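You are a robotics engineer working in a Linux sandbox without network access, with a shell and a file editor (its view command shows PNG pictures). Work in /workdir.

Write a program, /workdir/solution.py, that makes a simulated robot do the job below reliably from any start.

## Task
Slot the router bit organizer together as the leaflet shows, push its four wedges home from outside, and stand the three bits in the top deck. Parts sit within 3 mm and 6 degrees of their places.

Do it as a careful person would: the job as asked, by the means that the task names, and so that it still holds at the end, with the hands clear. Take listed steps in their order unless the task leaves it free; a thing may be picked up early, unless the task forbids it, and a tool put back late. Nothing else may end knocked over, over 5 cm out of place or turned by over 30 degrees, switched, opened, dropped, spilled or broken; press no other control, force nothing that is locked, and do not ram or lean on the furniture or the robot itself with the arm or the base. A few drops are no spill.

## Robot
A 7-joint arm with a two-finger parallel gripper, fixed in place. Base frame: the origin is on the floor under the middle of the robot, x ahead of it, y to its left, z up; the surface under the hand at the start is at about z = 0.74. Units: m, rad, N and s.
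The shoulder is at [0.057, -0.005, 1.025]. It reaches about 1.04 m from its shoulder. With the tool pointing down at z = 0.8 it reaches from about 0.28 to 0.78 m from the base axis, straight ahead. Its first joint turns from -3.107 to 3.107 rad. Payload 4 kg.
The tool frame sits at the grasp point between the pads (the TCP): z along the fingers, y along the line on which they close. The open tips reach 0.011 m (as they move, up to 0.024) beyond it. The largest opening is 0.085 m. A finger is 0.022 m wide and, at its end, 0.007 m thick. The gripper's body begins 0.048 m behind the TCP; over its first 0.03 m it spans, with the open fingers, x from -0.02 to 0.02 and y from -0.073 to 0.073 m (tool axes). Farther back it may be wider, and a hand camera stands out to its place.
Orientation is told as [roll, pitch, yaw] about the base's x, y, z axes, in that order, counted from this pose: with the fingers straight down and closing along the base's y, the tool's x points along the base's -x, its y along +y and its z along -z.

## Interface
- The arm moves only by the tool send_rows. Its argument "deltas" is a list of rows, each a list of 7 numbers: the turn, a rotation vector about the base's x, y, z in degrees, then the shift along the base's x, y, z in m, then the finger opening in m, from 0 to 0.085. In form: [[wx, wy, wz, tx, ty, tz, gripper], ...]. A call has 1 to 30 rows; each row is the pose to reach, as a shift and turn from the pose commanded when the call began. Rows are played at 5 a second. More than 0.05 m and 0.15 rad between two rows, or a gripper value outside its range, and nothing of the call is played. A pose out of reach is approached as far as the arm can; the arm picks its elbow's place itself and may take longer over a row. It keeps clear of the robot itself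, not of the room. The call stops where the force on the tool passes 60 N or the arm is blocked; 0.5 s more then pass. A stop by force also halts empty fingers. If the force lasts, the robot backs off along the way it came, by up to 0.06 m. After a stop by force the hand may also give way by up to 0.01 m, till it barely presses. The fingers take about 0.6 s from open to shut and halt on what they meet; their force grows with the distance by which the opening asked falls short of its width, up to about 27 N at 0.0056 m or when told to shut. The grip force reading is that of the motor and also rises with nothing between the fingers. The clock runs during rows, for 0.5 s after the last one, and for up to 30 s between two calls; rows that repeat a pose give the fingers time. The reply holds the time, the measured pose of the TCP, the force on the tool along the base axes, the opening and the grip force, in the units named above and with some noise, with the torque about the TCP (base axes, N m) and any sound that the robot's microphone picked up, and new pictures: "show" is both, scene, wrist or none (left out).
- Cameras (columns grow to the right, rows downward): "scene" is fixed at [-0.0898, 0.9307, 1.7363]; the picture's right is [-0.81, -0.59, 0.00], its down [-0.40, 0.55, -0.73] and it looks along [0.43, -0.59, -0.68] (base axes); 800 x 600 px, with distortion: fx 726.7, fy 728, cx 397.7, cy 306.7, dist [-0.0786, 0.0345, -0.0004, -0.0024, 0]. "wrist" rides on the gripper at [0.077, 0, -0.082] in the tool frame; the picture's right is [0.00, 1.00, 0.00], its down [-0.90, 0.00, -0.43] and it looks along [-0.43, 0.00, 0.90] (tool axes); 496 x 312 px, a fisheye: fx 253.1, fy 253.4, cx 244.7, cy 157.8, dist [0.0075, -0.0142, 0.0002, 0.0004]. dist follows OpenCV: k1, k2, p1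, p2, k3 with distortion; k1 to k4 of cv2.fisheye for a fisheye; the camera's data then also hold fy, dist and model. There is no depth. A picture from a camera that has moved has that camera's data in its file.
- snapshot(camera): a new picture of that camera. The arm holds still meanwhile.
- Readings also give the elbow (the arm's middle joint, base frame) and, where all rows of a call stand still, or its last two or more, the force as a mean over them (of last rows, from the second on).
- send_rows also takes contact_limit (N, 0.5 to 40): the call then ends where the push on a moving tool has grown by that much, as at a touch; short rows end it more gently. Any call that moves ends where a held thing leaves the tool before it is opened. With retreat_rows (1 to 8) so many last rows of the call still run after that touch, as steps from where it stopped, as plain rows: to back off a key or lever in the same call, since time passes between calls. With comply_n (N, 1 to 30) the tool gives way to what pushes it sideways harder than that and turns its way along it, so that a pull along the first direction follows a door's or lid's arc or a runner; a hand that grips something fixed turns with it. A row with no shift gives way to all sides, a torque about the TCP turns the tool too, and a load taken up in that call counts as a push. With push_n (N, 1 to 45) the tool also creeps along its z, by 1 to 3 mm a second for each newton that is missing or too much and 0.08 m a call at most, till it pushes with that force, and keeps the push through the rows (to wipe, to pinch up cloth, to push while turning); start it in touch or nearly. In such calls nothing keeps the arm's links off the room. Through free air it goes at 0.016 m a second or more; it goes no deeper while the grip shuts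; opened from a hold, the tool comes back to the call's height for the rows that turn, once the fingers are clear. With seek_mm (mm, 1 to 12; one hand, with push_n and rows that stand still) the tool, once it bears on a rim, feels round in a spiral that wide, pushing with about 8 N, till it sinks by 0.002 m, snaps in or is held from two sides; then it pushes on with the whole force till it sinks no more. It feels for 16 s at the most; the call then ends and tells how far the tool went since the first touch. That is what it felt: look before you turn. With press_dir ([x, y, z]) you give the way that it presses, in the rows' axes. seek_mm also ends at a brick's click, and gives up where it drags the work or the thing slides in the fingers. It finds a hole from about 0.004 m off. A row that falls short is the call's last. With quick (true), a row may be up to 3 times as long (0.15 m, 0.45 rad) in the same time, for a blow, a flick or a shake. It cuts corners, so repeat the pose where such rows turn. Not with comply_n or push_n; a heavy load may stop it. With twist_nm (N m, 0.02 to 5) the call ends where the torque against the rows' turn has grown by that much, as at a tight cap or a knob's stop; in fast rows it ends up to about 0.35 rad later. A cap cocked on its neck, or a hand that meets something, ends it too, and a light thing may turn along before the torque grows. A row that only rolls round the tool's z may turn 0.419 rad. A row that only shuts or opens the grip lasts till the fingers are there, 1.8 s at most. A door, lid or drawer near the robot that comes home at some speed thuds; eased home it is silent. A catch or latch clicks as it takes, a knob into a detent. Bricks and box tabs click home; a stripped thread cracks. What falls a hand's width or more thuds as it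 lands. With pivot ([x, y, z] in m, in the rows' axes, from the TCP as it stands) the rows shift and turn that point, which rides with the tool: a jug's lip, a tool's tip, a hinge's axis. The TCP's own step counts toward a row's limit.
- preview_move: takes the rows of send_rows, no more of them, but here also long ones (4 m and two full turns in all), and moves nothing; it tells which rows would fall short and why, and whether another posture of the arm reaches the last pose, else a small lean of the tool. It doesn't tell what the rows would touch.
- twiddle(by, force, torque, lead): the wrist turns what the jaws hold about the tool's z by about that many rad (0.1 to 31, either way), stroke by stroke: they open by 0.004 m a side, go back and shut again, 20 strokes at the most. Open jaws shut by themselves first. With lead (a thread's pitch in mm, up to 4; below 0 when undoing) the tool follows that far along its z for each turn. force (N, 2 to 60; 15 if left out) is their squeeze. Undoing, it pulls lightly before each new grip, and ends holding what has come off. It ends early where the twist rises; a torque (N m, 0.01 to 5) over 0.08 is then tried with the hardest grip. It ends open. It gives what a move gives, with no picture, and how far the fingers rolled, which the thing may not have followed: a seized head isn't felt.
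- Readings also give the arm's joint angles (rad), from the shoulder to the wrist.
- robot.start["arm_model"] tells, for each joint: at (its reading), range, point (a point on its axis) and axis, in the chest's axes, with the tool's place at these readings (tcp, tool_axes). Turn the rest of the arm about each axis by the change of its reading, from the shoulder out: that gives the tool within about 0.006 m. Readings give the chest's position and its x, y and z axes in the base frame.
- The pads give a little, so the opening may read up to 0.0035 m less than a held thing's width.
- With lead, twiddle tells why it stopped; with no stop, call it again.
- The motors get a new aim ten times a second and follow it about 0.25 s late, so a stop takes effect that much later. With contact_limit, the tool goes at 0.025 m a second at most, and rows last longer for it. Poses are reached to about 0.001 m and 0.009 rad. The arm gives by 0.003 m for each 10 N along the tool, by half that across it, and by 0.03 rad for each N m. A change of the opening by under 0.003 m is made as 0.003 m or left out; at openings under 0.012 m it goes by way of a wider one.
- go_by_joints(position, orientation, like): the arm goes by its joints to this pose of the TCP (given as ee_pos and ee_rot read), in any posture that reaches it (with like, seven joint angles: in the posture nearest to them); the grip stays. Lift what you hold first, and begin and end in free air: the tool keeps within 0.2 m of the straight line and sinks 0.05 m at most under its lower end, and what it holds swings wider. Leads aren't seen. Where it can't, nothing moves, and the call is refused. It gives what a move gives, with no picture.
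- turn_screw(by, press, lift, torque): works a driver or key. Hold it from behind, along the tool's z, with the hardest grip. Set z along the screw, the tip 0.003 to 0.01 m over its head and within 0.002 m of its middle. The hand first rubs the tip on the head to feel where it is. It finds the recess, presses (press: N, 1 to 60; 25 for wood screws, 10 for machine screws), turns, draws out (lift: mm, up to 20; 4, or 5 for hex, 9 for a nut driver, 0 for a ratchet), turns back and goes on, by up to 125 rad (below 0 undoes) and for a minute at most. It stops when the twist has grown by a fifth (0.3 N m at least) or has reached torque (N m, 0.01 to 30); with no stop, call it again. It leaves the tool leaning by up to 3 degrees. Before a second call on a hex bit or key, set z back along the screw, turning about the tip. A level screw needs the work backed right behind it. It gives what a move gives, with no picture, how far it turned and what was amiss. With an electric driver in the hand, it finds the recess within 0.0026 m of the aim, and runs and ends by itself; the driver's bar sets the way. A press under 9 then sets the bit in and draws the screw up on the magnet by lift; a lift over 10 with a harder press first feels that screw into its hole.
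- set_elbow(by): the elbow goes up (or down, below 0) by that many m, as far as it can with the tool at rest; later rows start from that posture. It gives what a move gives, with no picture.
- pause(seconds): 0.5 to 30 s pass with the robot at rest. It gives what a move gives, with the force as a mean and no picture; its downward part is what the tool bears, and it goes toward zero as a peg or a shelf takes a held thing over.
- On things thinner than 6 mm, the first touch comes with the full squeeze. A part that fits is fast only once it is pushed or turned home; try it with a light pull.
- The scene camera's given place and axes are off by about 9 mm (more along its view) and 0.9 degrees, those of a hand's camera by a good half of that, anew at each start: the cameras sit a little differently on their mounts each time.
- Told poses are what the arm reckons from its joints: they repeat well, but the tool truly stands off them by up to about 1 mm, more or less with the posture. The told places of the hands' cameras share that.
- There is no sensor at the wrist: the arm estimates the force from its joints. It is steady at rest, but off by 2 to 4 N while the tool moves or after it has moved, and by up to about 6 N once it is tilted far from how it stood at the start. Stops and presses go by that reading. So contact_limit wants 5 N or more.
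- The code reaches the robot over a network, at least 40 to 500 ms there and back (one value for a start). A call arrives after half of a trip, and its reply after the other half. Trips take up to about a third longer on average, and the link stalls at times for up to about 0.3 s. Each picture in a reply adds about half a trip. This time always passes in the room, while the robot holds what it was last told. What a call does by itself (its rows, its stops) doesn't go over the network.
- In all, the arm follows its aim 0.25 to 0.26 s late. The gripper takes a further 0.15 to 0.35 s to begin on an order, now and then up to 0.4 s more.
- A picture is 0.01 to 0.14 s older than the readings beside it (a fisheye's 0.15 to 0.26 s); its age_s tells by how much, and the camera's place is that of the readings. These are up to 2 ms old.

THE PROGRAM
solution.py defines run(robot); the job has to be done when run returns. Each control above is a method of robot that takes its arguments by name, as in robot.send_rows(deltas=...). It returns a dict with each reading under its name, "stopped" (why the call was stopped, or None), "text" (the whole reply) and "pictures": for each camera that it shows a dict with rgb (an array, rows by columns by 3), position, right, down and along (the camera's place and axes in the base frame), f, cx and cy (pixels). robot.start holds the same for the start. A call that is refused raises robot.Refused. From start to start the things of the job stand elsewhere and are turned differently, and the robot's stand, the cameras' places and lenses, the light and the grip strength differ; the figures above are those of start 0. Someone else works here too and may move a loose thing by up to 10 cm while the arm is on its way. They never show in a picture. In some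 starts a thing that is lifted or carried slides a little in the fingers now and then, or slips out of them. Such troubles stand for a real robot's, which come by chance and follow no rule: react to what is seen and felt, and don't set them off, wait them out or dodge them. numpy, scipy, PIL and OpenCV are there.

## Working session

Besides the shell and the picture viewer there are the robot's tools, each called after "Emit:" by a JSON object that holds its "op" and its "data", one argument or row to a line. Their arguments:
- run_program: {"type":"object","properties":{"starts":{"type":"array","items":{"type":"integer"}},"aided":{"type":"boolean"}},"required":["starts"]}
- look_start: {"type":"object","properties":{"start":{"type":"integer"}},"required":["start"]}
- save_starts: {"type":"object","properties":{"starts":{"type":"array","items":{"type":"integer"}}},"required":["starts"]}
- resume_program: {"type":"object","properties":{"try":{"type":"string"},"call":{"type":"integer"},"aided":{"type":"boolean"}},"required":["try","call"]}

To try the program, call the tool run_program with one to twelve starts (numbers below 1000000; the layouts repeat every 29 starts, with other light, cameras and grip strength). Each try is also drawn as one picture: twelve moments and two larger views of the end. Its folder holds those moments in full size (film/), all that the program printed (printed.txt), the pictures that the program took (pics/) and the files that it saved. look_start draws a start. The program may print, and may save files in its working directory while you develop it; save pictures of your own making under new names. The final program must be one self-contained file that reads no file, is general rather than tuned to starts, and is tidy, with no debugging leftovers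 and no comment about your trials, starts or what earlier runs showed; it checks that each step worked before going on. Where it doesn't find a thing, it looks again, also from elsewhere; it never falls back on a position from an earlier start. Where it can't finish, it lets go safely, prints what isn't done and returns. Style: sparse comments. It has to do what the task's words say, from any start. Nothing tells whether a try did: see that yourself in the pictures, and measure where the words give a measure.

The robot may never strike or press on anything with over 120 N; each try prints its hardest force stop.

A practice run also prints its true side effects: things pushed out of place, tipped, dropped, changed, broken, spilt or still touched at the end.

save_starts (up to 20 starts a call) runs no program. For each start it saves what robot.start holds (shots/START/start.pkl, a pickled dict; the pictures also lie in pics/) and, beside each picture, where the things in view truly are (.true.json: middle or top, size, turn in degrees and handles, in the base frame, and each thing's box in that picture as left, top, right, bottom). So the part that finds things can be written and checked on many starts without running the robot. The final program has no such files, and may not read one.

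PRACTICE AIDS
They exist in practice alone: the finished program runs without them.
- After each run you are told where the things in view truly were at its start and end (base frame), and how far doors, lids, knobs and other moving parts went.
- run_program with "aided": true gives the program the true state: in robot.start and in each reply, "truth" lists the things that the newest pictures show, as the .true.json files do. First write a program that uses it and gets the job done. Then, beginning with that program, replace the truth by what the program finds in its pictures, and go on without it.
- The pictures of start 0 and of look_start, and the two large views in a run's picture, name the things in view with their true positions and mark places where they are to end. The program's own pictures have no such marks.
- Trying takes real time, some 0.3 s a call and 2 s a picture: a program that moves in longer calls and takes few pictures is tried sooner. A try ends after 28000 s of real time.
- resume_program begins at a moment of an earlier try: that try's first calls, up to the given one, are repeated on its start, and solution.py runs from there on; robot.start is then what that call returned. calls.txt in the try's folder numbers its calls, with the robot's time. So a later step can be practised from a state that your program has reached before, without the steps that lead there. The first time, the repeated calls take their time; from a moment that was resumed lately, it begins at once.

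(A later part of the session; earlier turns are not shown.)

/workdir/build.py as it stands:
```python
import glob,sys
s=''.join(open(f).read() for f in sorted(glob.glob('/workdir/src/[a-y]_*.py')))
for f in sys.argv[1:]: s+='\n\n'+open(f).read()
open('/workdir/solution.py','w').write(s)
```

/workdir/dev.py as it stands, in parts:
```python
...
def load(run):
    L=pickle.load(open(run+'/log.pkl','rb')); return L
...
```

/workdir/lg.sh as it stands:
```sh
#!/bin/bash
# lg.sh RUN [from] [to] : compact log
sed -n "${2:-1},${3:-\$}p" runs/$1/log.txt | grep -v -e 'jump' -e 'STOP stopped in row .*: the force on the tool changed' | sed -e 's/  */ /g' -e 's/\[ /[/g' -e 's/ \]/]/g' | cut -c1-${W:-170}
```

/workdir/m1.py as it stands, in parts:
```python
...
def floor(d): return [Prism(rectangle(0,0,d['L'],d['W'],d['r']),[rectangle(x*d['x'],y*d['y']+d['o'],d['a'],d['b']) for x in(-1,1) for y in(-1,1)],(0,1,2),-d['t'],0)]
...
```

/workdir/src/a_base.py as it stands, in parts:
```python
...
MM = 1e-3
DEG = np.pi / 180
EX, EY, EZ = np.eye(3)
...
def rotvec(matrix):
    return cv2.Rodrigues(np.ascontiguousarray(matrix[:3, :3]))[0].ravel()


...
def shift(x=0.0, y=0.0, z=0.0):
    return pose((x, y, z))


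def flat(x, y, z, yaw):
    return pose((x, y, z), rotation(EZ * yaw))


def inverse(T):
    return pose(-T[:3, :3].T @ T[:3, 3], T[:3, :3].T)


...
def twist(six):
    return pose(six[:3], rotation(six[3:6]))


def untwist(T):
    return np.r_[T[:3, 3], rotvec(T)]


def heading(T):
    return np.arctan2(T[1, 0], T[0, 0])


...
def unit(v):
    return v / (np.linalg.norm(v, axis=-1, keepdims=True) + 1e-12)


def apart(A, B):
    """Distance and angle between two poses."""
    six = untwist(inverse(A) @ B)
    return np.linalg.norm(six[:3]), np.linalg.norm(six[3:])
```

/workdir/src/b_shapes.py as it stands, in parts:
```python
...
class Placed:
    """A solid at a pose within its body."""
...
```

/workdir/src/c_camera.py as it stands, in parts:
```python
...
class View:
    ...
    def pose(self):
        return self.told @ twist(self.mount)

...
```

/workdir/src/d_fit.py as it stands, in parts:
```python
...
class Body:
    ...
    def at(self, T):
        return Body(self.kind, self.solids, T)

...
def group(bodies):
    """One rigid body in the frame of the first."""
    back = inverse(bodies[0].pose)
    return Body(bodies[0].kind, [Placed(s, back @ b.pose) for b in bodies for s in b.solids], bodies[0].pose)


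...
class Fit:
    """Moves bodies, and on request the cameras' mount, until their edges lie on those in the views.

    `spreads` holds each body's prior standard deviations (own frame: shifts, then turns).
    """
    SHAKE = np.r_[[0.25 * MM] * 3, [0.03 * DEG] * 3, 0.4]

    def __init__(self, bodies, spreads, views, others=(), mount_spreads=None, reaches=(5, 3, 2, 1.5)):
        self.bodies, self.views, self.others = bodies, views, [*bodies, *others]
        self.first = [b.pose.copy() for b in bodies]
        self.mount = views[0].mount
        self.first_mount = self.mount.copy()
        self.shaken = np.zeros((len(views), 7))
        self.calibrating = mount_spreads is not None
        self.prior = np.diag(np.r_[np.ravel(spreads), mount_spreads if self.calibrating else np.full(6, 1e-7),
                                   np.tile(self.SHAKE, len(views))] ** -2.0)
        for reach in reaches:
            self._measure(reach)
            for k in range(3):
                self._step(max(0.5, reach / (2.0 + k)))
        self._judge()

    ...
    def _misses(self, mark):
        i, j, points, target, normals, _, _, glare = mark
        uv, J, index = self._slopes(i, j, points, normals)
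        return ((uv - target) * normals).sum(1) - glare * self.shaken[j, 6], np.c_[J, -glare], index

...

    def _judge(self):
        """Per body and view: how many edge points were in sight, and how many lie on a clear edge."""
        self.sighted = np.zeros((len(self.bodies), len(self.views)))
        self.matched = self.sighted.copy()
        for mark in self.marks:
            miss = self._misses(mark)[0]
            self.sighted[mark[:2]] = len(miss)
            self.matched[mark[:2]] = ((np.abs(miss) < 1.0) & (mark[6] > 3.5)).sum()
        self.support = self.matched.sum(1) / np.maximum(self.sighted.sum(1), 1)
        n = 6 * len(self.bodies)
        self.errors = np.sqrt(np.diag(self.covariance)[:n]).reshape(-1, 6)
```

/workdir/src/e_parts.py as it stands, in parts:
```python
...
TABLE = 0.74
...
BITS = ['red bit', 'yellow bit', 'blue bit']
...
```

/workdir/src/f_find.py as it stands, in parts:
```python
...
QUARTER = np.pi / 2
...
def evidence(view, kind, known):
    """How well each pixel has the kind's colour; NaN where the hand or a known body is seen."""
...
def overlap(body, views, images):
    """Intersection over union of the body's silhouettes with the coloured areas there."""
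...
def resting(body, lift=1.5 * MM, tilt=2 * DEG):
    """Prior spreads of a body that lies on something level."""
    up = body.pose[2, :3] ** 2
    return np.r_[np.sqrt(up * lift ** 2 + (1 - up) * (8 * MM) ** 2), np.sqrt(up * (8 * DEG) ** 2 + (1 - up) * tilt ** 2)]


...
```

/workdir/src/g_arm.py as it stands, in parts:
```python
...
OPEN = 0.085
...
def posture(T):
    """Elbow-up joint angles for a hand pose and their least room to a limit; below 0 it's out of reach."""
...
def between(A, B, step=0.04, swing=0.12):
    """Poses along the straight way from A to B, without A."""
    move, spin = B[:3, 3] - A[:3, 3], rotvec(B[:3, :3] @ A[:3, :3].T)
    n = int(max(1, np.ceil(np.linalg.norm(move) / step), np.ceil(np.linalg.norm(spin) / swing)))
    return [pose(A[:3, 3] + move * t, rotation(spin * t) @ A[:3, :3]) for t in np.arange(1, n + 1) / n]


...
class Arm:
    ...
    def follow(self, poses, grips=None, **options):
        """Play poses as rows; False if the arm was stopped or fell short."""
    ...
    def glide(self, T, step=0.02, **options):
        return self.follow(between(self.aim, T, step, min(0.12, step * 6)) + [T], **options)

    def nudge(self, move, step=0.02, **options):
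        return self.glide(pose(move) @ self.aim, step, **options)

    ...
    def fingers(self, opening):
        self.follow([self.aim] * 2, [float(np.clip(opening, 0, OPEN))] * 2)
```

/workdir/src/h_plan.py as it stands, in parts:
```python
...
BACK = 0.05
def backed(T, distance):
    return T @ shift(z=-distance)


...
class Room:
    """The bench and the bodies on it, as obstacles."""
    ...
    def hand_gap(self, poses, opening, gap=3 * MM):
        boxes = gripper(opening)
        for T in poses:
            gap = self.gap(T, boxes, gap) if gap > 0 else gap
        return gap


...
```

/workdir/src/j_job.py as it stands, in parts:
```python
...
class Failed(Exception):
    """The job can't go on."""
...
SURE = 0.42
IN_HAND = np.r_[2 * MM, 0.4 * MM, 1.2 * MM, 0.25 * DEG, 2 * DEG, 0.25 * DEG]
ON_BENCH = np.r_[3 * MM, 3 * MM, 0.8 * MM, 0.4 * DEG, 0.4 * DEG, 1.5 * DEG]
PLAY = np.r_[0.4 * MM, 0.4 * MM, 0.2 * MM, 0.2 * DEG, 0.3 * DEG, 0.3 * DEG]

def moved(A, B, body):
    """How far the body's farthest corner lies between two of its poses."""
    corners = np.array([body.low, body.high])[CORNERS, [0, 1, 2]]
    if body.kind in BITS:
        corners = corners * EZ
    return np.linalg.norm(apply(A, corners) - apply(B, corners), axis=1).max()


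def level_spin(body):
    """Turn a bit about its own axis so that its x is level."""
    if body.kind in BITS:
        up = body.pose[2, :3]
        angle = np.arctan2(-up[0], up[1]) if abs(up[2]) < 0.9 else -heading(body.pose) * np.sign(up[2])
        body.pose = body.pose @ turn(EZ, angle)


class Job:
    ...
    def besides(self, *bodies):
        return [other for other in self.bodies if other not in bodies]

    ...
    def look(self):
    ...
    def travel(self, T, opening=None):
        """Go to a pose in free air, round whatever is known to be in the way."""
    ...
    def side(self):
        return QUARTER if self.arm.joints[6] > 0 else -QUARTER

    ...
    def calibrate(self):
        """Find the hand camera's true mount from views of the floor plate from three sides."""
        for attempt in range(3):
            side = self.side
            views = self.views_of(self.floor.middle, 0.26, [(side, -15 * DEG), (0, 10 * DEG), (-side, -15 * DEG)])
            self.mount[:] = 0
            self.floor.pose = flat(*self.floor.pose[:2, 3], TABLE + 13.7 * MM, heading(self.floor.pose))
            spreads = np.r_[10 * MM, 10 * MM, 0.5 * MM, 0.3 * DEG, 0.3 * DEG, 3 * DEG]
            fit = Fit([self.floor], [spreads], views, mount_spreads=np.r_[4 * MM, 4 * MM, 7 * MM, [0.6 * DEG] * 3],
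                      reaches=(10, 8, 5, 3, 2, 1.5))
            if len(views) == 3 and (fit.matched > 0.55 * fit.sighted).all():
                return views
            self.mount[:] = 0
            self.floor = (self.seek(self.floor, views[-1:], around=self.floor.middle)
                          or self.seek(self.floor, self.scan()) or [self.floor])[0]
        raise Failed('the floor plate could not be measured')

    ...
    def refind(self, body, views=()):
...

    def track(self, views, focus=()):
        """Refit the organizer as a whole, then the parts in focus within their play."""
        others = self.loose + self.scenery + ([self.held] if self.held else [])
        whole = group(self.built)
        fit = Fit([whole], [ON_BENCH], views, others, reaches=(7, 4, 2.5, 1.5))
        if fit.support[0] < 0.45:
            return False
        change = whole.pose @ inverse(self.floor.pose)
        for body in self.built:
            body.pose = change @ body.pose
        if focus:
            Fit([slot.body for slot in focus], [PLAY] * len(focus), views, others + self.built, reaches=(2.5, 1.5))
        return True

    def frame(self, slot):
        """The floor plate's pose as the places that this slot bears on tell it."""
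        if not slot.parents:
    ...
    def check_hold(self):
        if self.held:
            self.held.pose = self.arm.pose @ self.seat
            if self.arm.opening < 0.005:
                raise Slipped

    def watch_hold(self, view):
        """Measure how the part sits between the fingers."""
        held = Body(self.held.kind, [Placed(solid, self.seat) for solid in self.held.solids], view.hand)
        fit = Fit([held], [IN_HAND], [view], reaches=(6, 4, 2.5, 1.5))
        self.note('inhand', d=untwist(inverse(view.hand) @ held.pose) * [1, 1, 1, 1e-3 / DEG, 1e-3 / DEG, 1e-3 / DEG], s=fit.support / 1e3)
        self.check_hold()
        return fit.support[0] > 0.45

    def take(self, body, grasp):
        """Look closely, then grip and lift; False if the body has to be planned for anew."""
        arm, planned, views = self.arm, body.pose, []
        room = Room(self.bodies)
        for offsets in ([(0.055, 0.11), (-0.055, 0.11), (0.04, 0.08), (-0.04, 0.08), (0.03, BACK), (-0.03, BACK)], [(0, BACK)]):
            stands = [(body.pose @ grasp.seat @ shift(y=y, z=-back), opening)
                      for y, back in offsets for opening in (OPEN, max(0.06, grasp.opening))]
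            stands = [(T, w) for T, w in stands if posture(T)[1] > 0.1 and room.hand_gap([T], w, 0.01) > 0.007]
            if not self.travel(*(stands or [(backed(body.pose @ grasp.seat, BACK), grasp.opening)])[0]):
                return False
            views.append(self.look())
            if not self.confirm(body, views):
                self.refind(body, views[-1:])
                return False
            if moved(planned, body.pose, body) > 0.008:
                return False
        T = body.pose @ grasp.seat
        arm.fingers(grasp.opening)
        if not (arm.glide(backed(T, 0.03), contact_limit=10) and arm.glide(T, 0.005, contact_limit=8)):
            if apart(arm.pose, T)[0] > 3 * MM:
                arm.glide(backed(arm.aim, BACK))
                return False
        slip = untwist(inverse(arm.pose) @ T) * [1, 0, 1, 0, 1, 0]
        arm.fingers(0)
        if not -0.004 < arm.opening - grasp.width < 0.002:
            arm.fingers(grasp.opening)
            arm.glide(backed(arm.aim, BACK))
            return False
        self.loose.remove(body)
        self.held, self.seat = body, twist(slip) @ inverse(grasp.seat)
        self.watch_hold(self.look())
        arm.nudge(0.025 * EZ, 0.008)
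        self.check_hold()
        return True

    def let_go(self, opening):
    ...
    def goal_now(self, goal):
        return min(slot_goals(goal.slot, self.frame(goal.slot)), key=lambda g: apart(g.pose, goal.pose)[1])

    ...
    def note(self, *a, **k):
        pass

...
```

View /workdir/v/a.jpg

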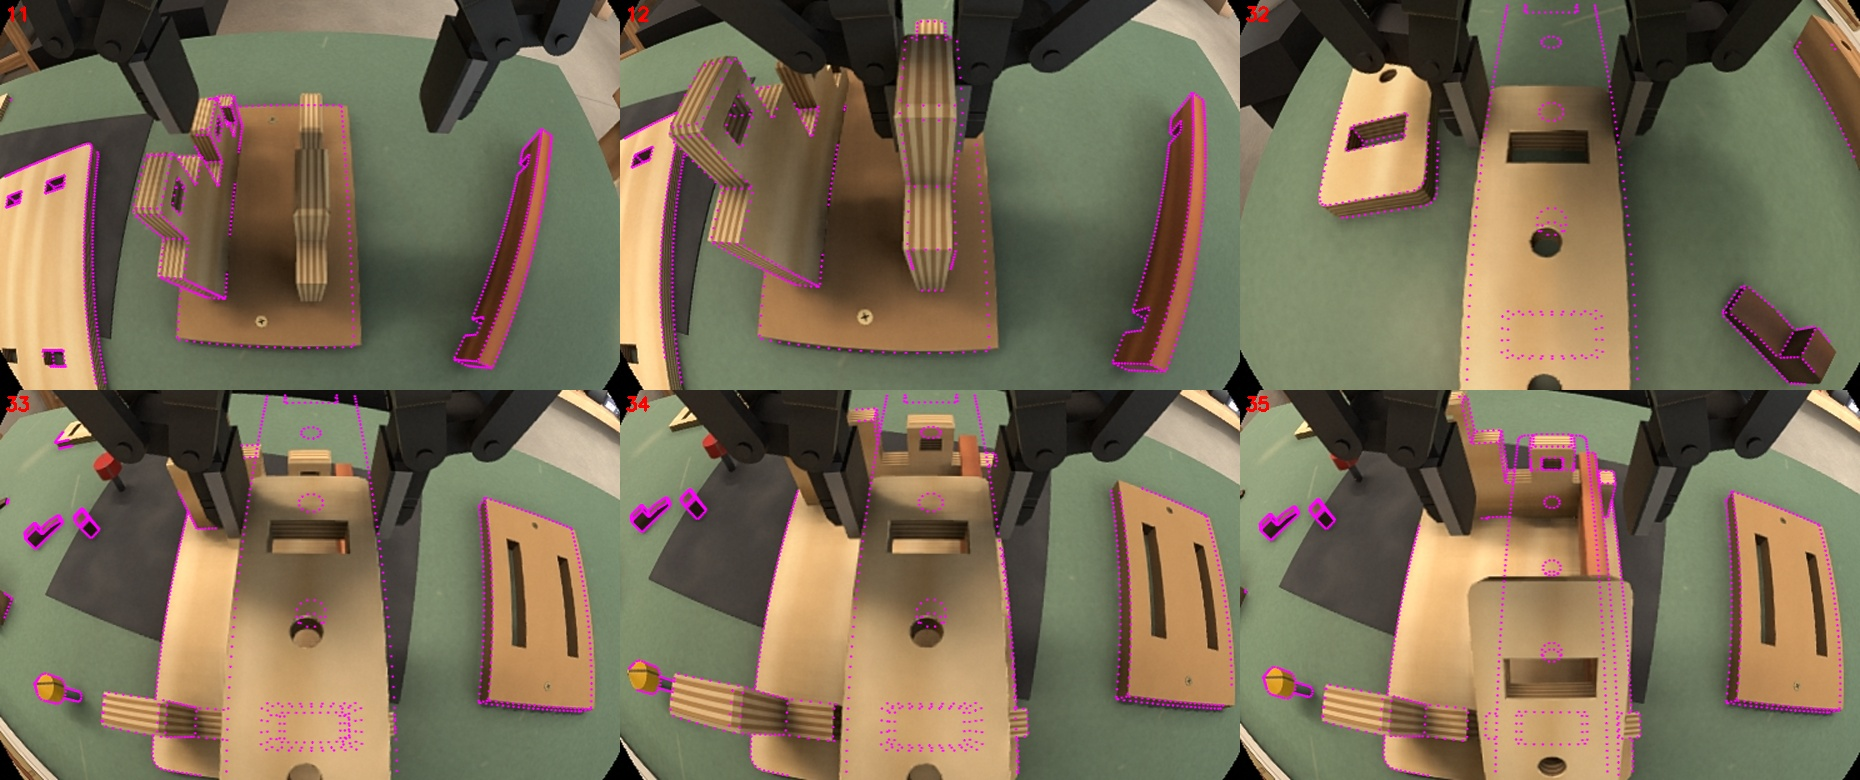

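```bash
cd /workdir; ./lg.sh 010_start1 | grep -e push -e FILL -e took ; ./lg.sh 010_start1 | grep -A14 'FILL 3' | tail -12
```

```text
47 c22 p9 FILL 0 ['left cheek', 'right cheek']
88 c32 p12 took True opening 12.0
98 c37 p14 push short 1.45 off [-0.4 0.34 1.45] rot [0.06 0.12 -0.06] F [-1.6 0.7 6.1]
103 c40 p15 FILL 1 ['right cheek']
123 c50 p18 took True opening 12.0
134 c55 p20 push short 0.81 off [0.24 0.14 0.81] rot [0.07 0.12 0.03] F [-1.2 0.5 4.1]
139 c58 p21 FILL 2 ['rail']
161 c68 p24 took True opening 12.0
174 c73 p26 push short 17.82 off [-0.59 0.73 17.82] rot [0.26 0.08 0.02] F [-0.9 2.5 1.8]
180 c76 p27 push short 17.29 off [-0.06 0.08 17.29] rot [0.25 0.07 0.02] F [-1.8 -0.4 0.7]
185 c79 p28 push short 17.95 off [-0.07 0.38 17.95] rot [0.45 0.06 -0.05] F [-0.8 0.3 1.4]
194 c84 p30 push short -0.28 off [0.04 0.51 -0.28] rot [-0.09 0.05 -0.22] F [-1.1 1.5 4.5]
198 c87 p31 FILL 3 ['lower deck']
227 c100 p34 took True opening 45.9
240 c105 p36 push short 4.15 off [0.16 0.25 4.15] rot [0.36 -0.02 -0.03] F [-0.5 1.8 0.4]
247 c108 p37 push short 4.0 off [-0.09 -0.22 4.] rot [0.35 -0.02 -0.05] F [-1.1 0.4 2.4]
253 c111 p38 push short 4.16 off [-0.31 0.36 4.16] rot [0.25 0.06 -0.11] F [-1.1 0.6 1.3]
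260 c114 p39 push short 4.47 off [-0.49 -0.04 4.47] rot [0.33 0.05 -0.12] F [-1. 2. 1.9]
268 c119 p41 push short 4.13 off [0.62 0.3 4.13] rot [0.32 0.33 -0.04] F [-1.3 2.6 1.1]
275 c122 p42 push short 4.16 off [0.21 0.41 4.16] rot [0.26 0.36 -0.06] F [-2.1 0.4 1.8]
281 c125 p43 push short 4.52 off [-0.3 0.47 4.52] rot [0.27 0.41 -0.09] F [-2.5 2.2 1.2]
288 c128 p44 push short 4.42 off [0.06 0.55 4.42] rot [0.3 0.41 -0.17] F [0.2 1.5 1.4]
296 c133 p46 push short 4.2 off [0.19 0.36 4.2] rot [0.4 0.12 -0.06] F [-1.5 0.5 0.6]
215 c94 p33 confirm True [0.11 0.03 0.05 -0.25 -0.18 0.08] z 739.7 [0.89]
225 c99 p34 inhand d [-0.25 0.5 -0.02 -0.03 -0.07 -0.19] s [0.87] F [-1.3 0.7 0.9]
227 c100 p34 took True opening 45.9
233 c102 p35 inhand d [0.43 0.15 3.65 0.01 0.48 -0.33] s [0.65] F [0.2 2.5 -1.4]
233 c102 p35 track True [-0. -0.19 0.78 -0.21 0.28 0.44] [0.79] [-0.22 -0.4 0.23 0.05 0.08 -0.01] [0.31 0.29 0.06 0.34 -0.35 -0.17] [0.71 1.]
236 c104 p36 inhand d [0.04 -0.55 -0.37 0.06 -0.63 0.07] s [0.64] F [0.7 1.4 0.3]
236 c104 p36 track True [0.34 -0.05 0.13 0.05 0.06 -0.1] [0.86] [-0.22 -0.39 0.15 0.08 0.09 0.15] [0.39 0.35 0.13 0.38 -0.34 -0.28] [0.68 0.88]
240 c105 p36 push short 4.15 off [0.16 0.25 4.15] rot [0.36 -0.02 -0.03] F [-0.5 1.8 0.4]
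242 c107 p37 inhand d [-0.81 -0.22 2.13 0.03 1.99 -0.61] s [0.58] F [-0.6 1.6 -0.6]
242 c107 p37 track True [-0.07 0.01 0.03 0.02 -0. -0.03] [0.89] [-0.15 -0.42 0.2 0.06 0.04 0.1] [0.3 0.4 0.11 0.34 -0.53 -0.22] [0.77 0.91]
247 c108 p37 push short 4.0 off [-0.09 -0.22 4.] rot [0.35 -0.02 -0.05] F [-1.1 0.4 2.4]
249 c110 p38 inhand d [-0.36 -0.15 2.49 0.05 1.36 -0.44] s [0.55] F [-1.9 0.1 0.2]
```

```bash
cd /workdir; python rv.py 010_start1 "[33,34,23,25]" 2 1.6; python - <<'E'
import pickle,numpy as np
D=pickle.load(open('/workdir/runs/010_start1/dev.pkl','rb'))
for i in (33,34,35,36):
    l=D['looks'][i]; T=l['hand']@np.array(l['held'][1]); c=T@[0,0,.006,1]
    print(i,(c[:3]*1e3).round(1),[ (t['centre'],t['yaw'],t['tilt'],t['foot_top_z']) for t in l['truth'] if 'deck' in t['name'] and np.linalg.norm(t['centre']-c[:3])<.05])
E
```

```text
33 [558.9 147.5 746. ] [([0.559, 0.147, 0.746], -45.0, 0, [0.74, 0.752])]
34 [306.9 398.8 855.5] [([0.307, 0.399, 0.85], -46.0, 0, [0.844, 0.857])]
35 [307.6 398.  829.4] [([0.308, 0.398, 0.825], -46.0, 0, [0.818, 0.831])]
36 [308.6 397.8 829.9] [([0.309, 0.398, 0.825], -46.0, 0, [0.819, 0.831])]
```

View /workdir/v/a.jpg

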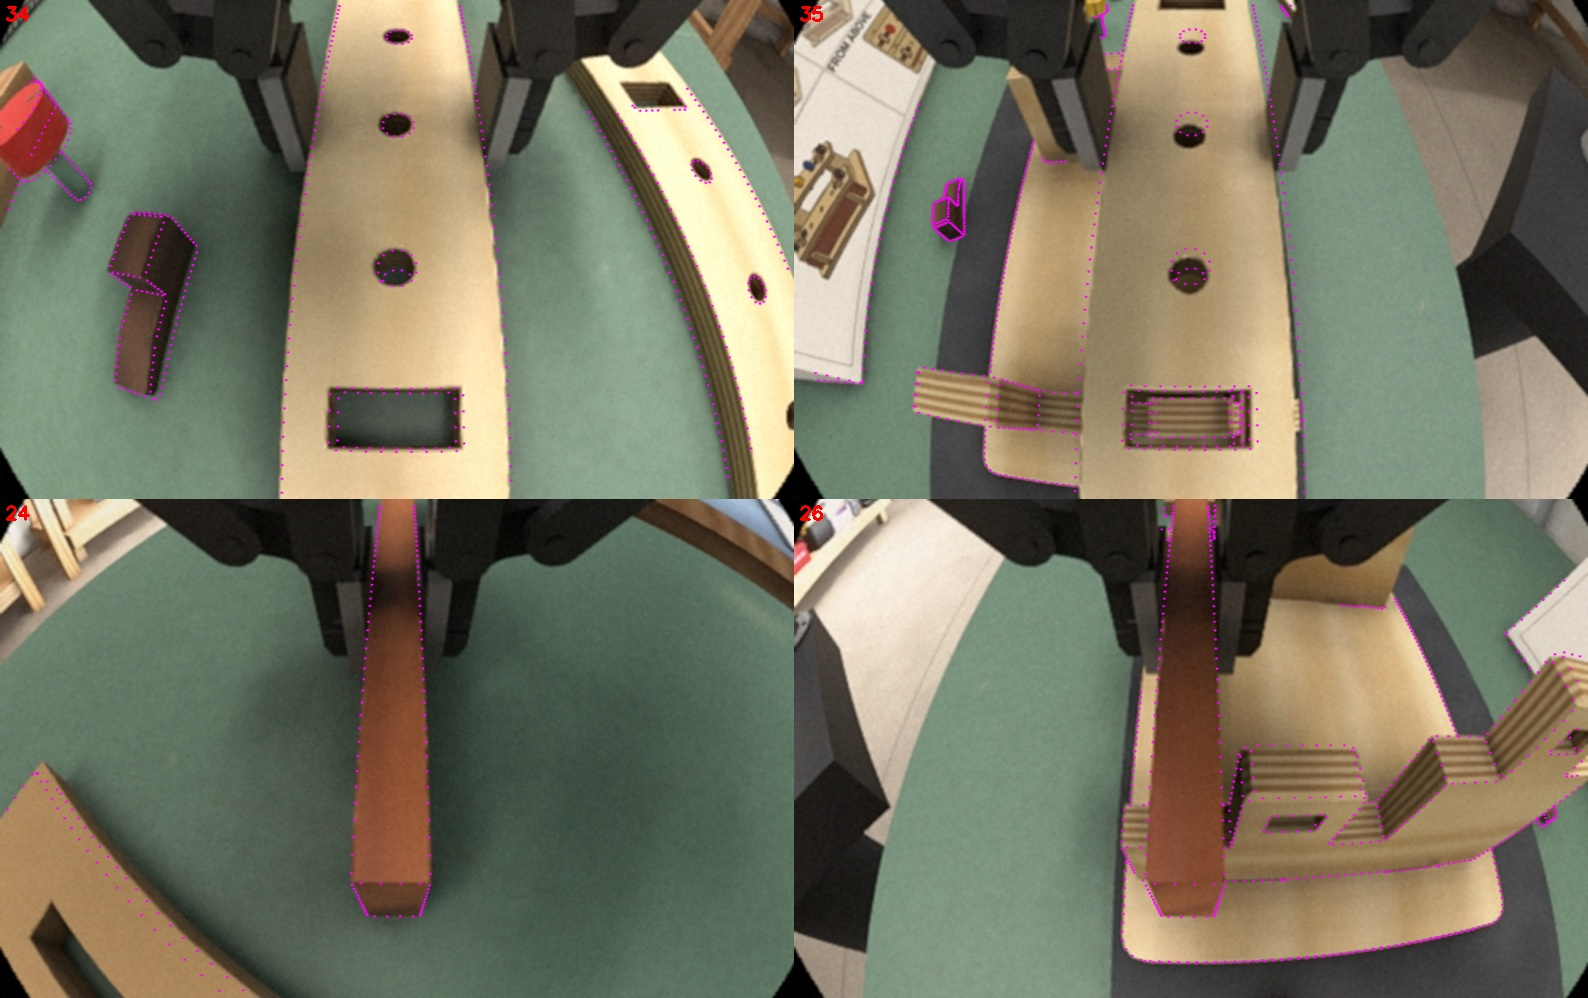

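```bash
cd /workdir; cat > ed.py <<'E'
def sub(f,a,b):
    f='/workdir/'+f; s=open(f).read(); assert s.count(a)==1,(f,s.count(a),a); open(f,'w').write(s.replace(a,b))
def method(f,name,new):
    """replace a method/function (by name) with new text"""
    import re
    f='/workdir/'+f; L=open(f).read().split('\n')
    i=[k for k,l in enumerate(L) if re.match(r'\s*(def|class) '+name+r'[(:]',l)]; assert len(i)==1,(name,i); i=i[0]
    ind=len(L[i])-len(L[i].lstrip()); j=i+1
    while j<len(L) and (not L[j].strip() or len(L[j])-len(L[j].lstrip())>ind): j+=1
    while not L[j-1].strip(): j-=1
    if new is None:
        while j<len(L) and not L[j].strip(): j+=1
        L[i:j]=[]
    else: L[i:j]=new.strip('\n').split('\n')
    open(f,'w').write('\n'.join(L))
E
python - <<'E'
from ed import *
F='src/d_fit.py'
sub(F,"others=(), mount_spreads=None, reaches=(5, 3, 2, 1.5)):","others=(), mount_spreads=None, reaches=(5, 3, 2, 1.5), anchors=None):")
sub(F,"self.first = [b.pose.copy() for b in bodies]","self.first = anchors or [b.pose for b in bodies]")
sub(F,"holds each body's prior standard deviations (own frame: shifts, then turns).","holds each body's prior standard deviations (own frame: shifts, then turns) about its anchor.")
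method(F,'_judge','''
    def _judge(self):
        """Per body and view: the edge points in sight, those on a clear edge, and their share in the worst direction."""
        self.sighted, self.matched, self.weakest = np.zeros((3, len(self.bodies), len(self.views)))
        for mark in self.marks:
            normals, good = mark[4], (np.abs(self._misses(mark)[0]) < 1.0) & (mark[6] > 3.5)
            self.sighted[mark[:2]], self.matched[mark[:2]] = len(good), good.sum()
            shares = np.linalg.solve(normals.T @ normals + np.eye(2), normals[good].T @ normals[good])
            self.weakest[mark[:2]] = np.linalg.eigvals(shares).real.min()
        self.support = self.matched.sum(1) / np.maximum(self.sighted.sum(1), 1)
        n = 6 * len(self.bodies)
        self.errors = np.sqrt(np.diag(self.covariance)[:n]).reshape(-1, 6)
''')
F='src/j_job.py'
sub(F,"IN_HAND = np.r_[2 * MM, 0.4 * MM, 1.2 * MM, 0.25 * DEG, 2 * DEG, 0.25 * DEG]","IN_HAND = np.r_[1 * MM, 0.4 * MM, 1.2 * MM, 0.25 * DEG, 0.8 * DEG, 0.25 * DEG]")
sub(F,"ON_BENCH = np.r_[3 * MM, 3 * MM, 0.8 * MM, 0.4 * DEG, 0.4 * DEG, 1.5 * DEG]","ON_BENCH = np.r_[3 * MM, 3 * MM, 0.5 * MM, 0.25 * DEG, 0.25 * DEG, 1.5 * DEG]")
sub(F,"PLAY = np.r_[0.4 * MM, 0.4 * MM, 0.2 * MM, 0.2 * DEG, 0.3 * DEG, 0.3 * DEG]","PLAY = np.r_[0.4 * MM, 0.4 * MM, 0.2 * MM, 0.1 * DEG, 0.15 * DEG, 0.3 * DEG]")
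sub(F,"def level_spin(body):",'''def on_mat(T):
    return flat(*T[:2, 3], TABLE + 13.7 * MM, heading(T))


def level_spin(body):''')
sub(F,"self.floor.pose = flat(*self.floor.pose[:2, 3], TABLE + 13.7 * MM, heading(self.floor.pose))","self.floor.pose = on_mat(self.floor.pose)")
method(F,'track','''
    def track(self, views, focus=()):
        """Refit the organizer as a whole, then the parts in focus within their play."""
        others = self.loose + self.scenery + ([self.held] if self.held else [])
        whole = group(self.built)
        fit = Fit([whole], [ON_BENCH], views, others, reaches=(7, 4, 2.5, 1.5), anchors=[on_mat(whole.pose)])
        if fit.support[0] < 0.45:
            return False
        change = whole.pose @ inverse(self.floor.pose)
        for body in self.built:
            body.pose = change @ body.pose
        if focus:
            Fit([slot.body for slot in focus], [PLAY] * len(focus), views, others + self.built, reaches=(2.5, 1.5),
                anchors=[self.frame(slot) @ slot.place for slot in focus])
        return True
''')
method(F,'confirm','''
    def confirm(self, body, views, anchor):
        """Refine a loose body in close views; False if the last doesn't show it about where it was."""
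        known = self.besides(body)
        seen = body.at(body.pose)
        fit = Fit([seen], [resting(seen, 0.7 * MM, DEG)], views, known, reaches=(6, 4, 2.5, 1.5), anchors=[anchor])
        colour = 0.8 if body.kind == 'cheek' else overlap(seen, views[-1:], [evidence(views[-1], body.kind, known)])
        self.note('conf', s=np.r_[fit.weakest[0], colour] / 1e3)
        there = fit.weakest[0, -1] * colour > 0.3
        if there:
            body.pose = seen.pose
        return there
''')
method(F,'watch_hold','''
    def watch_hold(self, view):
        """Measure how the part sits between the fingers, in which it may have slid."""
        held = Body(self.held.kind, [Placed(solid, self.seat) for solid in self.held.solids])
        down = unit(-view.hand[2, :3] * [1, 0, 1])
        trials = []
        for slide in (0, 3, 6, 9, 12):
            trial = held.at(view.hand @ pose(down * slide * MM))
            fit = Fit([trial], [IN_HAND], [view], reaches=(4, 2.5, 1.5))
            trials.append((fit.weakest[0, 0] - 0.1 * (slide > 0), untwist(inverse(view.hand) @ trial.pose)))
        score, change = max(trials, key=lambda pair: pair[0])
        self.note('inhand', d=change * [1, 1, 1, 1e-3 / DEG, 1e-3 / DEG, 1e-3 / DEG], s=np.array([t[0] for t in trials]) / 1e3)
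        if score > 0.3:
            slid = np.linalg.norm(change[:3]) > 1.5 * MM or abs(change[4]) > DEG
            self.seat = twist(change * (1 if slid else 0.6)) @ self.seat
        self.check_hold()
        return score > 0.3
''')
method(F,'take','''
    def take(self, body, grasp):
        """Look closely, then grip and lift; False if the body has to be planned for anew."""
        arm, planned, views = self.arm, body.pose, []
        room = Room(self.bodies)
        for offsets in ([(0.055, 0.11), (-0.055, 0.11), (0.04, 0.08), (-0.04, 0.08), (0.03, BACK), (-0.03, BACK)], [(0, BACK)]):
            stands = [(body.pose @ grasp.seat @ shift(y=y, z=-back), opening)
                      for y, back in offsets for opening in (OPEN, max(0.06, grasp.opening))]
            stands = [(T, w) for T, w in stands if posture(T)[1] > 0.1 and room.hand_gap([T], w, 0.01) > 0.007]
            if not self.travel(*(stands or [(backed(body.pose @ grasp.seat, BACK), grasp.opening)])[0]):
                return False
            views.append(self.look())
            if not self.confirm(body, views, planned):
                self.refind(body, views[-1:])
                return False
            if moved(planned, body.pose, body) > 0.008:
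                return False
        T = body.pose @ grasp.seat
        arm.fingers(grasp.opening)
        arm.glide(backed(T, 0.03), contact_limit=10) and arm.glide(T, 0.005, contact_limit=8)
        there = apart(arm.pose, T)[0] < 3 * MM and self.confirm(body, views + [self.look()], planned)
        if there:
            slip = untwist(inverse(arm.pose) @ body.pose @ grasp.seat) * [1, 0, 1, 0, 1, 0]
            arm.fingers(0)
        if not (there and -0.004 < arm.opening - grasp.width < 0.002):
            arm.fingers(grasp.opening)
            arm.glide(backed(arm.aim, BACK))
            return False
        self.loose.remove(body)
        self.held, self.seat = body, twist(slip) @ inverse(grasp.seat)
        self.watch_hold(self.look())
        arm.nudge(0.025 * EZ, 0.008)
        self.check_hold()
        return True
''')
method(F,'insert','''
    def sight(self, goal):
        """Look at the held part and its slot; the goal as it stands now."""
        view = self.look()
        self.watch_hold(view)
        if not self.track([view], goal.slot.parents):
            raise Failed('the organizer was lost from sight')
        return self.goal_now(goal)

    def shortfall(self, goal):
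        self.check_hold()
        return (goal.pose[:3, 3] - self.held.pose[:3, 3]) @ goal.way

    def push(self, goal, start):
        """From the start pose straight on till the part is stopped or a little past its goal."""
        end = pose(goal.way * ((goal.pose - start @ self.seat)[:3, 3] @ goal.way + 3 * MM)) @ start
        self.arm.follow([start] * 2 + between(start, end, 0.003) + [end], contact_limit=10)
        self.note('push', short=self.shortfall(goal), off=self.floor.pose[:3, :3].T @ (self.held.pose - goal.pose)[:3, 3],
                      rot=rotvec(inverse(goal.pose) @ self.held.pose) / DEG / 1e3)
        return self.shortfall(goal)

    def wiggle(self, goal, width):
        """Bear lightly on the rim and feel from side to side."""
        across = {'rail': [EX if self.shortfall(goal) > 0.027 else EY], 'wedge': [EY]}.get(self.held.kind, [EX])
        across = np.array([EX, EY] if self.held.kind in BITS else across) @ self.floor.pose[:3, :3].T
        rows = [pose(goal.way * (2.6 * t - 0.5) * MM + width * (0.5 + t / 2) * np.sin([29 * t, 29 * t + QUARTER])[:len(across)] @ across)
                @ self.arm.aim for t in np.linspace(0, 1, 28)]
        self.arm.follow(rows + [pose(goal.way * 1.5 * MM) @ self.arm.aim] * 2)

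    def insert(self, grasp):
        """Bring the held part to its slot and push it in."""
        arm, goal = self.arm, grasp.goal
        self.travel(shift(z=0.02) @ goal.before(0.012) @ inverse(self.seat))
        for attempt in range(8):
            goal = self.sight(goal)
            hover = goal.before(0.004) @ inverse(self.seat)
            distance, angle = apart(arm.pose, hover)
            if distance > 3 * MM or angle > DEG:
                arm.glide(hover, 0.005, contact_limit=10)
                self.check_hold()
                continue
            short, width = self.push(goal, hover), 1.4 * MM
            while short > 8 * MM and width < 3 * MM:
                self.wiggle(goal, width)
                before, short = short, self.push(goal, arm.aim)
                width += 0.7 * MM * (before - short < 5 * MM)
            goal = self.sight(goal)
            short = self.shortfall(goal)
            self.note('seen', short=short)
            if short < 3 * MM:
                return True
            arm.nudge(-goal.way * (goal.travel + 0.004 - short), 0.008)
            self.check_hold()
        return False
''')
E
python build.py hook.py; python -c "exec(open('dev.py').read())"
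```

```text
(no output)
```

Emit:
{"op": "run_program", "data": {
  "starts": [0,1,2,3],
  "aided": true
}}

```text
start 0: the program ran to its end; ended at 362 s after 205 calls; force stops 0; side effects: bits wedge2 is still touched; picture: runs/011_start0/film.png
truly, at the start (base frame, m): organizer floor middle [0.528, 0.263, 0.748], turned 9.0 degrees; stepped cheek middle [0.541, 0.395, 0.798], turned -90.0 degrees; stepped cheek middle [0.541, 0.455, 0.798], turned -90.0 degrees; notched rail middle [0.5, 0.547, 0.758], turned -32.0 degrees; drilled deck middle [0.41, -0.22, 0.746], turned -90.0 degrees; locking wedge middle [0.653, 0.003, 0.751], turned -178.0 degrees; locking wedge middle [0.586, -0.276, 0.75], turned 43.0 degrees; drilled deck middle [0.49, -0.161, 0.746], turned -81.0 degrees; locking wedge middle [0.678, 0.124, 0.75], turned -113.0 degrees; locking wedge middle [0.575, -0.138, 0.75], turned 117.0 degrees; red router bit middle [0.668, -0.323, 0.762], turned 22.0 degrees; yellow router bit middle [0.813, -0.158, 0.765], turned 155.0 degrees; blue router bit middle [0.423, -0.024, 0.766], turned -157.0 degrees; leaflet middle [0.831, 0.168, 0.873], turned -86.0 degrees
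truly, at the end (base frame, m): organizer floor middle [0.526, 0.263, 0.748], turned 9.0 degrees; stepped cheek middle [0.452, 0.248, 0.799], turned 9.0 degrees; stepped cheek middle [0.601, 0.271, 0.799], turned 9.0 degrees; notched rail middle [0.534, 0.211, 0.772], turned -171.0 degrees; drilled deck middle [0.521, 0.294, 0.83], turned 9.0 degrees; locking wedge middle [0.653, 0.003, 0.751], turned -178.0 degrees; locking wedge middle [0.607, 0.248, 0.812], turned 9.0 degrees; drilled deck middle [0.53, 0.235, 0.796], turned 9.0 degrees; locking wedge middle [0.622, 0.31, 0.846], turned 10.0 degrees; locking wedge middle [0.453, 0.223, 0.812], turned -171.0 degrees; red router bit middle [0.668, -0.323, 0.762], turned 22.0 degrees; yellow router bit middle [0.813, -0.158, 0.765], turned 155.0 degrees; blue router bit middle [0.423, -0.024, 0.766], turned -157.0 degrees; leaflet middle [0.831, 0.168, 0.873], turned -86.0 degrees; mug middle [0.91, 0.65, 0.787], turned -60.0 degrees
the organizer was lost from sight

start 1: the program ran to its end; ended at 95 s after 34 calls; force stops 0; side effects: none; picture: runs/011_start1/film.png
truly, at the start (base frame, m): organizer floor middle [0.328, 0.417, 0.748], turned -46.0 degrees; stepped cheek middle [0.174, 0.591, 0.798], turned -45.0 degrees; stepped cheek middle [0.132, 0.634, 0.798], turned -45.0 degrees; notched rail middle [0.01, 0.719, 0.758], turned -14.0 degrees; drilled deck middle [0.447, 0.107, 0.746], turned -33.0 degrees; locking wedge middle [0.451, 0.474, 0.751], turned 153.0 degrees; locking wedge middle [0.568, 0.23, 0.75], turned -52.0 degrees; drilled deck middle [0.559, 0.147, 0.746], turned -45.0 degrees; locking wedge middle [0.537, 0.351, 0.75], turned 44.0 degrees; locking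 wedge middle [0.418, 0.298, 0.752], turned 160.0 degrees; red router bit middle [0.632, 0.233, 0.762], turned 59.0 degrees; yellow router bit middle [0.515, 0.296, 0.765], turned -56.0 degrees; blue router bit middle [0.69, 0.135, 0.766], turned 35.0 degrees
truly, at the end (base frame, m): organizer floor middle [0.328, 0.417, 0.748], turned -46.0 degrees; stepped cheek middle [0.274, 0.485, 0.76], turned -40.0 degrees; stepped cheek middle [0.132, 0.634, 0.798], turned -45.0 degrees; notched rail middle [0.01, 0.719, 0.758], turned -14.0 degrees; drilled deck middle [0.447, 0.107, 0.746], turned -33.0 degrees; locking wedge middle [0.451, 0.474, 0.751], turned 153.0 degrees; locking wedge middle [0.568, 0.23, 0.75], turned -52.0 degrees; drilled deck middle [0.559, 0.147, 0.746], turned -45.0 degrees; locking wedge middle [0.537, 0.351, 0.75], turned 44.0 degrees; locking wedge middle [0.418, 0.298, 0.752], turned 160.0 degrees; red router bit middle [0.632, 0.233, 0.762], turned 59.0 degrees; yellow router bit middle [0.515, 0.296, 0.765], turned -56.0 degrees; blue router bit middle [0.69, 0.135, 0.766], turned 35.0 degrees; leaflet middle [0.626, 0.54, 0.873], turned -38.0 degrees
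~~~~^^^^^^^
  File "solution.py", line 1554, in g
    r = f(self, *a, **k)
  File "solution.py", line 1489, in fill
    if not self.insert(grasp):
           ~~~~~~~~~~~^^^^^^^
  File "solution.py", line 1449, in insert
    self.travel(shift(z=0.02) @ goal.before(0.012) @ inverse(self.seat))
    ~~~~~~~~~~~^^^^^^^^^^^^^^^^^^^^^^^^^^^^^^^^^^^^^^^^^^^^^^^^^^^^^^^^^
  File "solution.py", line 1554, in g
    r = f(self, *a, **k)
  File "solution.py", line 1185, in travel
    self.check_hold()
    ~~~~~~~~~~~~~~~^^
  File "solution.py", line 1355, in check_hold
    raise Slipped
<run_path>.Slipped

start 2: the program ran to its end; ended at 119 s after 56 calls; force stops 0; side effects: none; picture: runs/011_start2/film.png
truly, at the start (base frame, m): organizer floor middle [0.46, 0.159, 0.748], turned -94.0 degrees; stepped cheek middle [0.492, 0.345, 0.798], turned -90.0 degrees; stepped cheek middle [0.492, 0.405, 0.798], turned -90.0 degrees; notched rail middle [0.418, 0.517, 0.758], turned 52.0 degrees; drilled deck middle [0.321, -0.304, 0.746], turned -82.0 degrees; locking wedge middle [0.592, -0.02, 0.752], turned 87.0 degrees; locking wedge middle [0.416, -0.056, 0.752], turned 132.0 degrees; drilled deck middle [0.437, -0.247, 0.746], turned -84.0 degrees; locking wedge middle [0.542, -0.005, 0.752], turned 97.0 degrees; locking wedge middle [0.377, 0.004, 0.751], turned 178.0 degrees; red router bit middle [0.554, -0.317, 0.762], turned 12.0 degrees; yellow router bit middle [0.499, -0.054, 0.767], turned -1.0 degrees; blue router bit middle [0.376, -0.108, 0.766], turned -27.0 degrees; leaflet middle [0.744, 0.226, 0.873], turned -93.0 degrees
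truly, at the end (base frame, m): organizer floor middle [0.46, 0.159, 0.748], turned -94.0 degrees; stepped cheek middle [0.461, 0.235, 0.799], turned -94.0 degrees; stepped cheek middle [0.488, 0.405, 0.798], turned -89.0 degrees; notched rail middle [0.418, 0.517, 0.758], turned 52.0 degrees; drilled deck middle [0.321, -0.304, 0.746], turned -82.0 degrees; locking wedge middle [0.592, -0.02, 0.752], turned 87.0 degrees; locking wedge middle [0.416, -0.056, 0.752], turned 132.0 degrees; drilled deck middle [0.437, -0.247, 0.746], turned -84.0 degrees; locking wedge middle [0.542, -0.005, 0.752], turned 97.0 degrees; locking wedge middle [0.377, 0.004, 0.751], turned 178.0 degrees; red router bit middle [0.554, -0.317, 0.762], turned 12.0 degrees; yellow router bit middle [0.499, -0.054, 0.767], turned -1.0 degrees; blue router bit middle [0.376, -0.108, 0.766], turned -27.0 degrees; leaflet middle [0.744, 0.226, 0.873], turned -93.0 degrees; mug middle [0.86, 0.6, 0.787], turned -60.0 degrees
~~~~^^^^^^^
  File "solution.py", line 1554, in g
    r = f(self, *a, **k)
  File "solution.py", line 1489, in fill
    if not self.insert(grasp):
           ~~~~~~~~~~~^^^^^^^
  File "solution.py", line 1449, in insert
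    self.travel(shift(z=0.02) @ goal.before(0.012) @ inverse(self.seat))
    ~~~~~~~~~~~^^^^^^^^^^^^^^^^^^^^^^^^^^^^^^^^^^^^^^^^^^^^^^^^^^^^^^^^^
  File "solution.py", line 1554, in g
    r = f(self, *a, **k)
  File "solution.py", line 1185, in travel
    self.check_hold()
    ~~~~~~~~~~~~~~~^^
  File "solution.py", line 1355, in check_hold
    raise Slipped
<run_path>.Slipped

start 3: the program ran to its end; ended at 310 s after 164 calls; force stops 0; side effects: bits wedge3 is still touched; picture: runs/011_start3/film.png
truly, at the start (base frame, m): organizer floor middle [0.506, 0.112, 0.748], turned -166.0 degrees; stepped cheek middle [0.441, 0.295, 0.798], turned -90.0 degrees; stepped cheek middle [0.441, 0.355, 0.798], turned -90.0 degrees; notched rail middle [0.471, 0.509, 0.758], turned 148.0 degrees; drilled deck middle [0.311, -0.181, 0.746], turned 98.0 degrees; locking wedge middle [0.482, -0.162, 0.75], turned -32.0 degrees; locking wedge middle [0.635, -0.276, 0.75], turned 23.0 degrees; drilled deck middle [0.39, -0.25, 0.746], turned -91.0 degrees; locking wedge middle [0.463, -0.101, 0.752], turned 65.0 degrees; locking wedge middle [0.465, -0.336, 0.75], turned -49.0 degrees; red router bit middle [0.416, -0.081, 0.764], turned 27.0 degrees; yellow router bit middle [0.611, -0.02, 0.765], turned -75.0 degrees; blue router bit middle [0.654, -0.316, 0.766], turned -100.0 degrees
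truly, at the end (base frame, m): organizer floor middle [0.504, 0.112, 0.748], turned -165.0 degrees; stepped cheek middle [0.575, 0.134, 0.799], turned -165.0 degrees; stepped cheek middle [0.43, 0.097, 0.799], turned -165.0 degrees; notched rail middle [0.49, 0.163, 0.772], turned -165.0 degrees; drilled deck middle [0.511, 0.082, 0.83], turned -165.0 degrees; locking wedge middle [0.482, -0.162, 0.75], turned -32.0 degrees; locking wedge middle [0.635, -0.276, 0.75], turned 23.0 degrees; drilled deck middle [0.496, 0.139, 0.796], turned 15.0 degrees; locking wedge middle [0.463, -0.101, 0.752], turned 65.0 degrees; locking wedge middle [0.596, 0.162, 0.819], turned 15.0 degrees; red router bit middle [0.416, -0.081, 0.764], turned 27.0 degrees; yellow router bit middle [0.611, -0.02, 0.765], turned -75.0 degrees; blue router bit middle [0.654, -0.316, 0.766], turned -100.0 degrees; leaflet middle [0.786, 0.02, 0.873], turned -96.0 degrees; mug middle [0.81, 0.55, 0.787], turned -60.0 degrees
the organizer was lost from sight
```

```bash
cd /workdir; W=150 ./lg.sh 011_start1 | head -14 | tail -11; echo;  W=150 ./lg.sh 011_start2 | grep -A12 'FILL 1' | cut -c1-150; grep -n . runs/011_start1/calls.txt | tail -3 | cut -c1-400;  grep -n . runs/011_start2/calls.txt | tail -3 | cut -c1-400
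```

```text
76 c24 p10 conf s [0.71 0.8] F [0.5 1.8 1.3]
76 c24 p10 confirm True [-0.16 0.5 0.33 0.25 0.46 0.32] z 742.7 [0.77]
79 c26 p11 conf s [0.69 0.74 0.8] F [1. 1. -0.3]
79 c26 p11 confirm True [0.42 0.23 0.6 0.09 -0.33 -0.41] z 743.3 [0.77]
87 c30 p12 conf s [0.68 0.74 0.7 0.8] F [0.9 0.3 0.5]
87 c30 p12 confirm True [0.25 0.28 0.41 0.06 -0.07 0.] z 743.7 [0.78]
90 c32 p13 inhand d [0.06 0.37 0.24 -0.08 0.03 -0.05] s [0.7 0.28 0.24 0.05 0.08] F [1.2 0. 0.4]
92 c33 p13 took True opening 12.0
95 c34 p13 STOP stopped in row 7: the held thing left the tool; the commanded pose is now the measured one F [-2.7 3.6 0.2]
95 c34 p13 Traceback (most recent call last):
 File "solution.py", line 1579, in run

101 c44 p17 FILL 1 ['right cheek']
101 c44 p17 take cheek [491. 405. 799.] cost 0.0 lean 1 open 30/24 seat [0. 8. 70.5] -> right cheek
104 c46 p18 conf s [0.72 0.8] F [-2.4 -1.1 -0.5]
104 c46 p18 confirm True [0.13 0.68 -0.06 0.46 0.55 -0.11] z 743.1 [0.8]
106 c48 p19 conf s [0.71 0.5 0.8] F [0. -0.2 0.9]
106 c48 p19 confirm True [0.35 0.3 0.08 -0.01 -0.36 -0.11] z 743.2 [0.79]
113 c52 p20 conf s [0.71 0.55 0.73 0.8] F [-0.4 1.4 1.2]
113 c52 p20 confirm True [0.34 0.32 0.81 0.18 -0.14 0.1] z 743.9 [0.8]
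115 c54 p21 inhand d [-0.11 0.3 0.28 0.06 0.04 -0.2] s [0.81 0.22 0.27 0.09 0.28] F [-0.7 1.3 1.7]
118 c55 p21 took True opening 12.0
119 c56 p21 STOP stopped in row 4: the held thing left the tool; the commanded pose is now the measured one F [-0.7 0.8 0.7]
119 c56 p21 Traceback (most recent call last):
 File "solution.py", line 1579, in run
32:32 90.0 s snapshot
33:33 92.3 s send_rows
34:34 94.6 s send_rows
54:54 115.4 s snapshot
55:55 117.5 s send_rows
56:56 119.2 s send_rows
```

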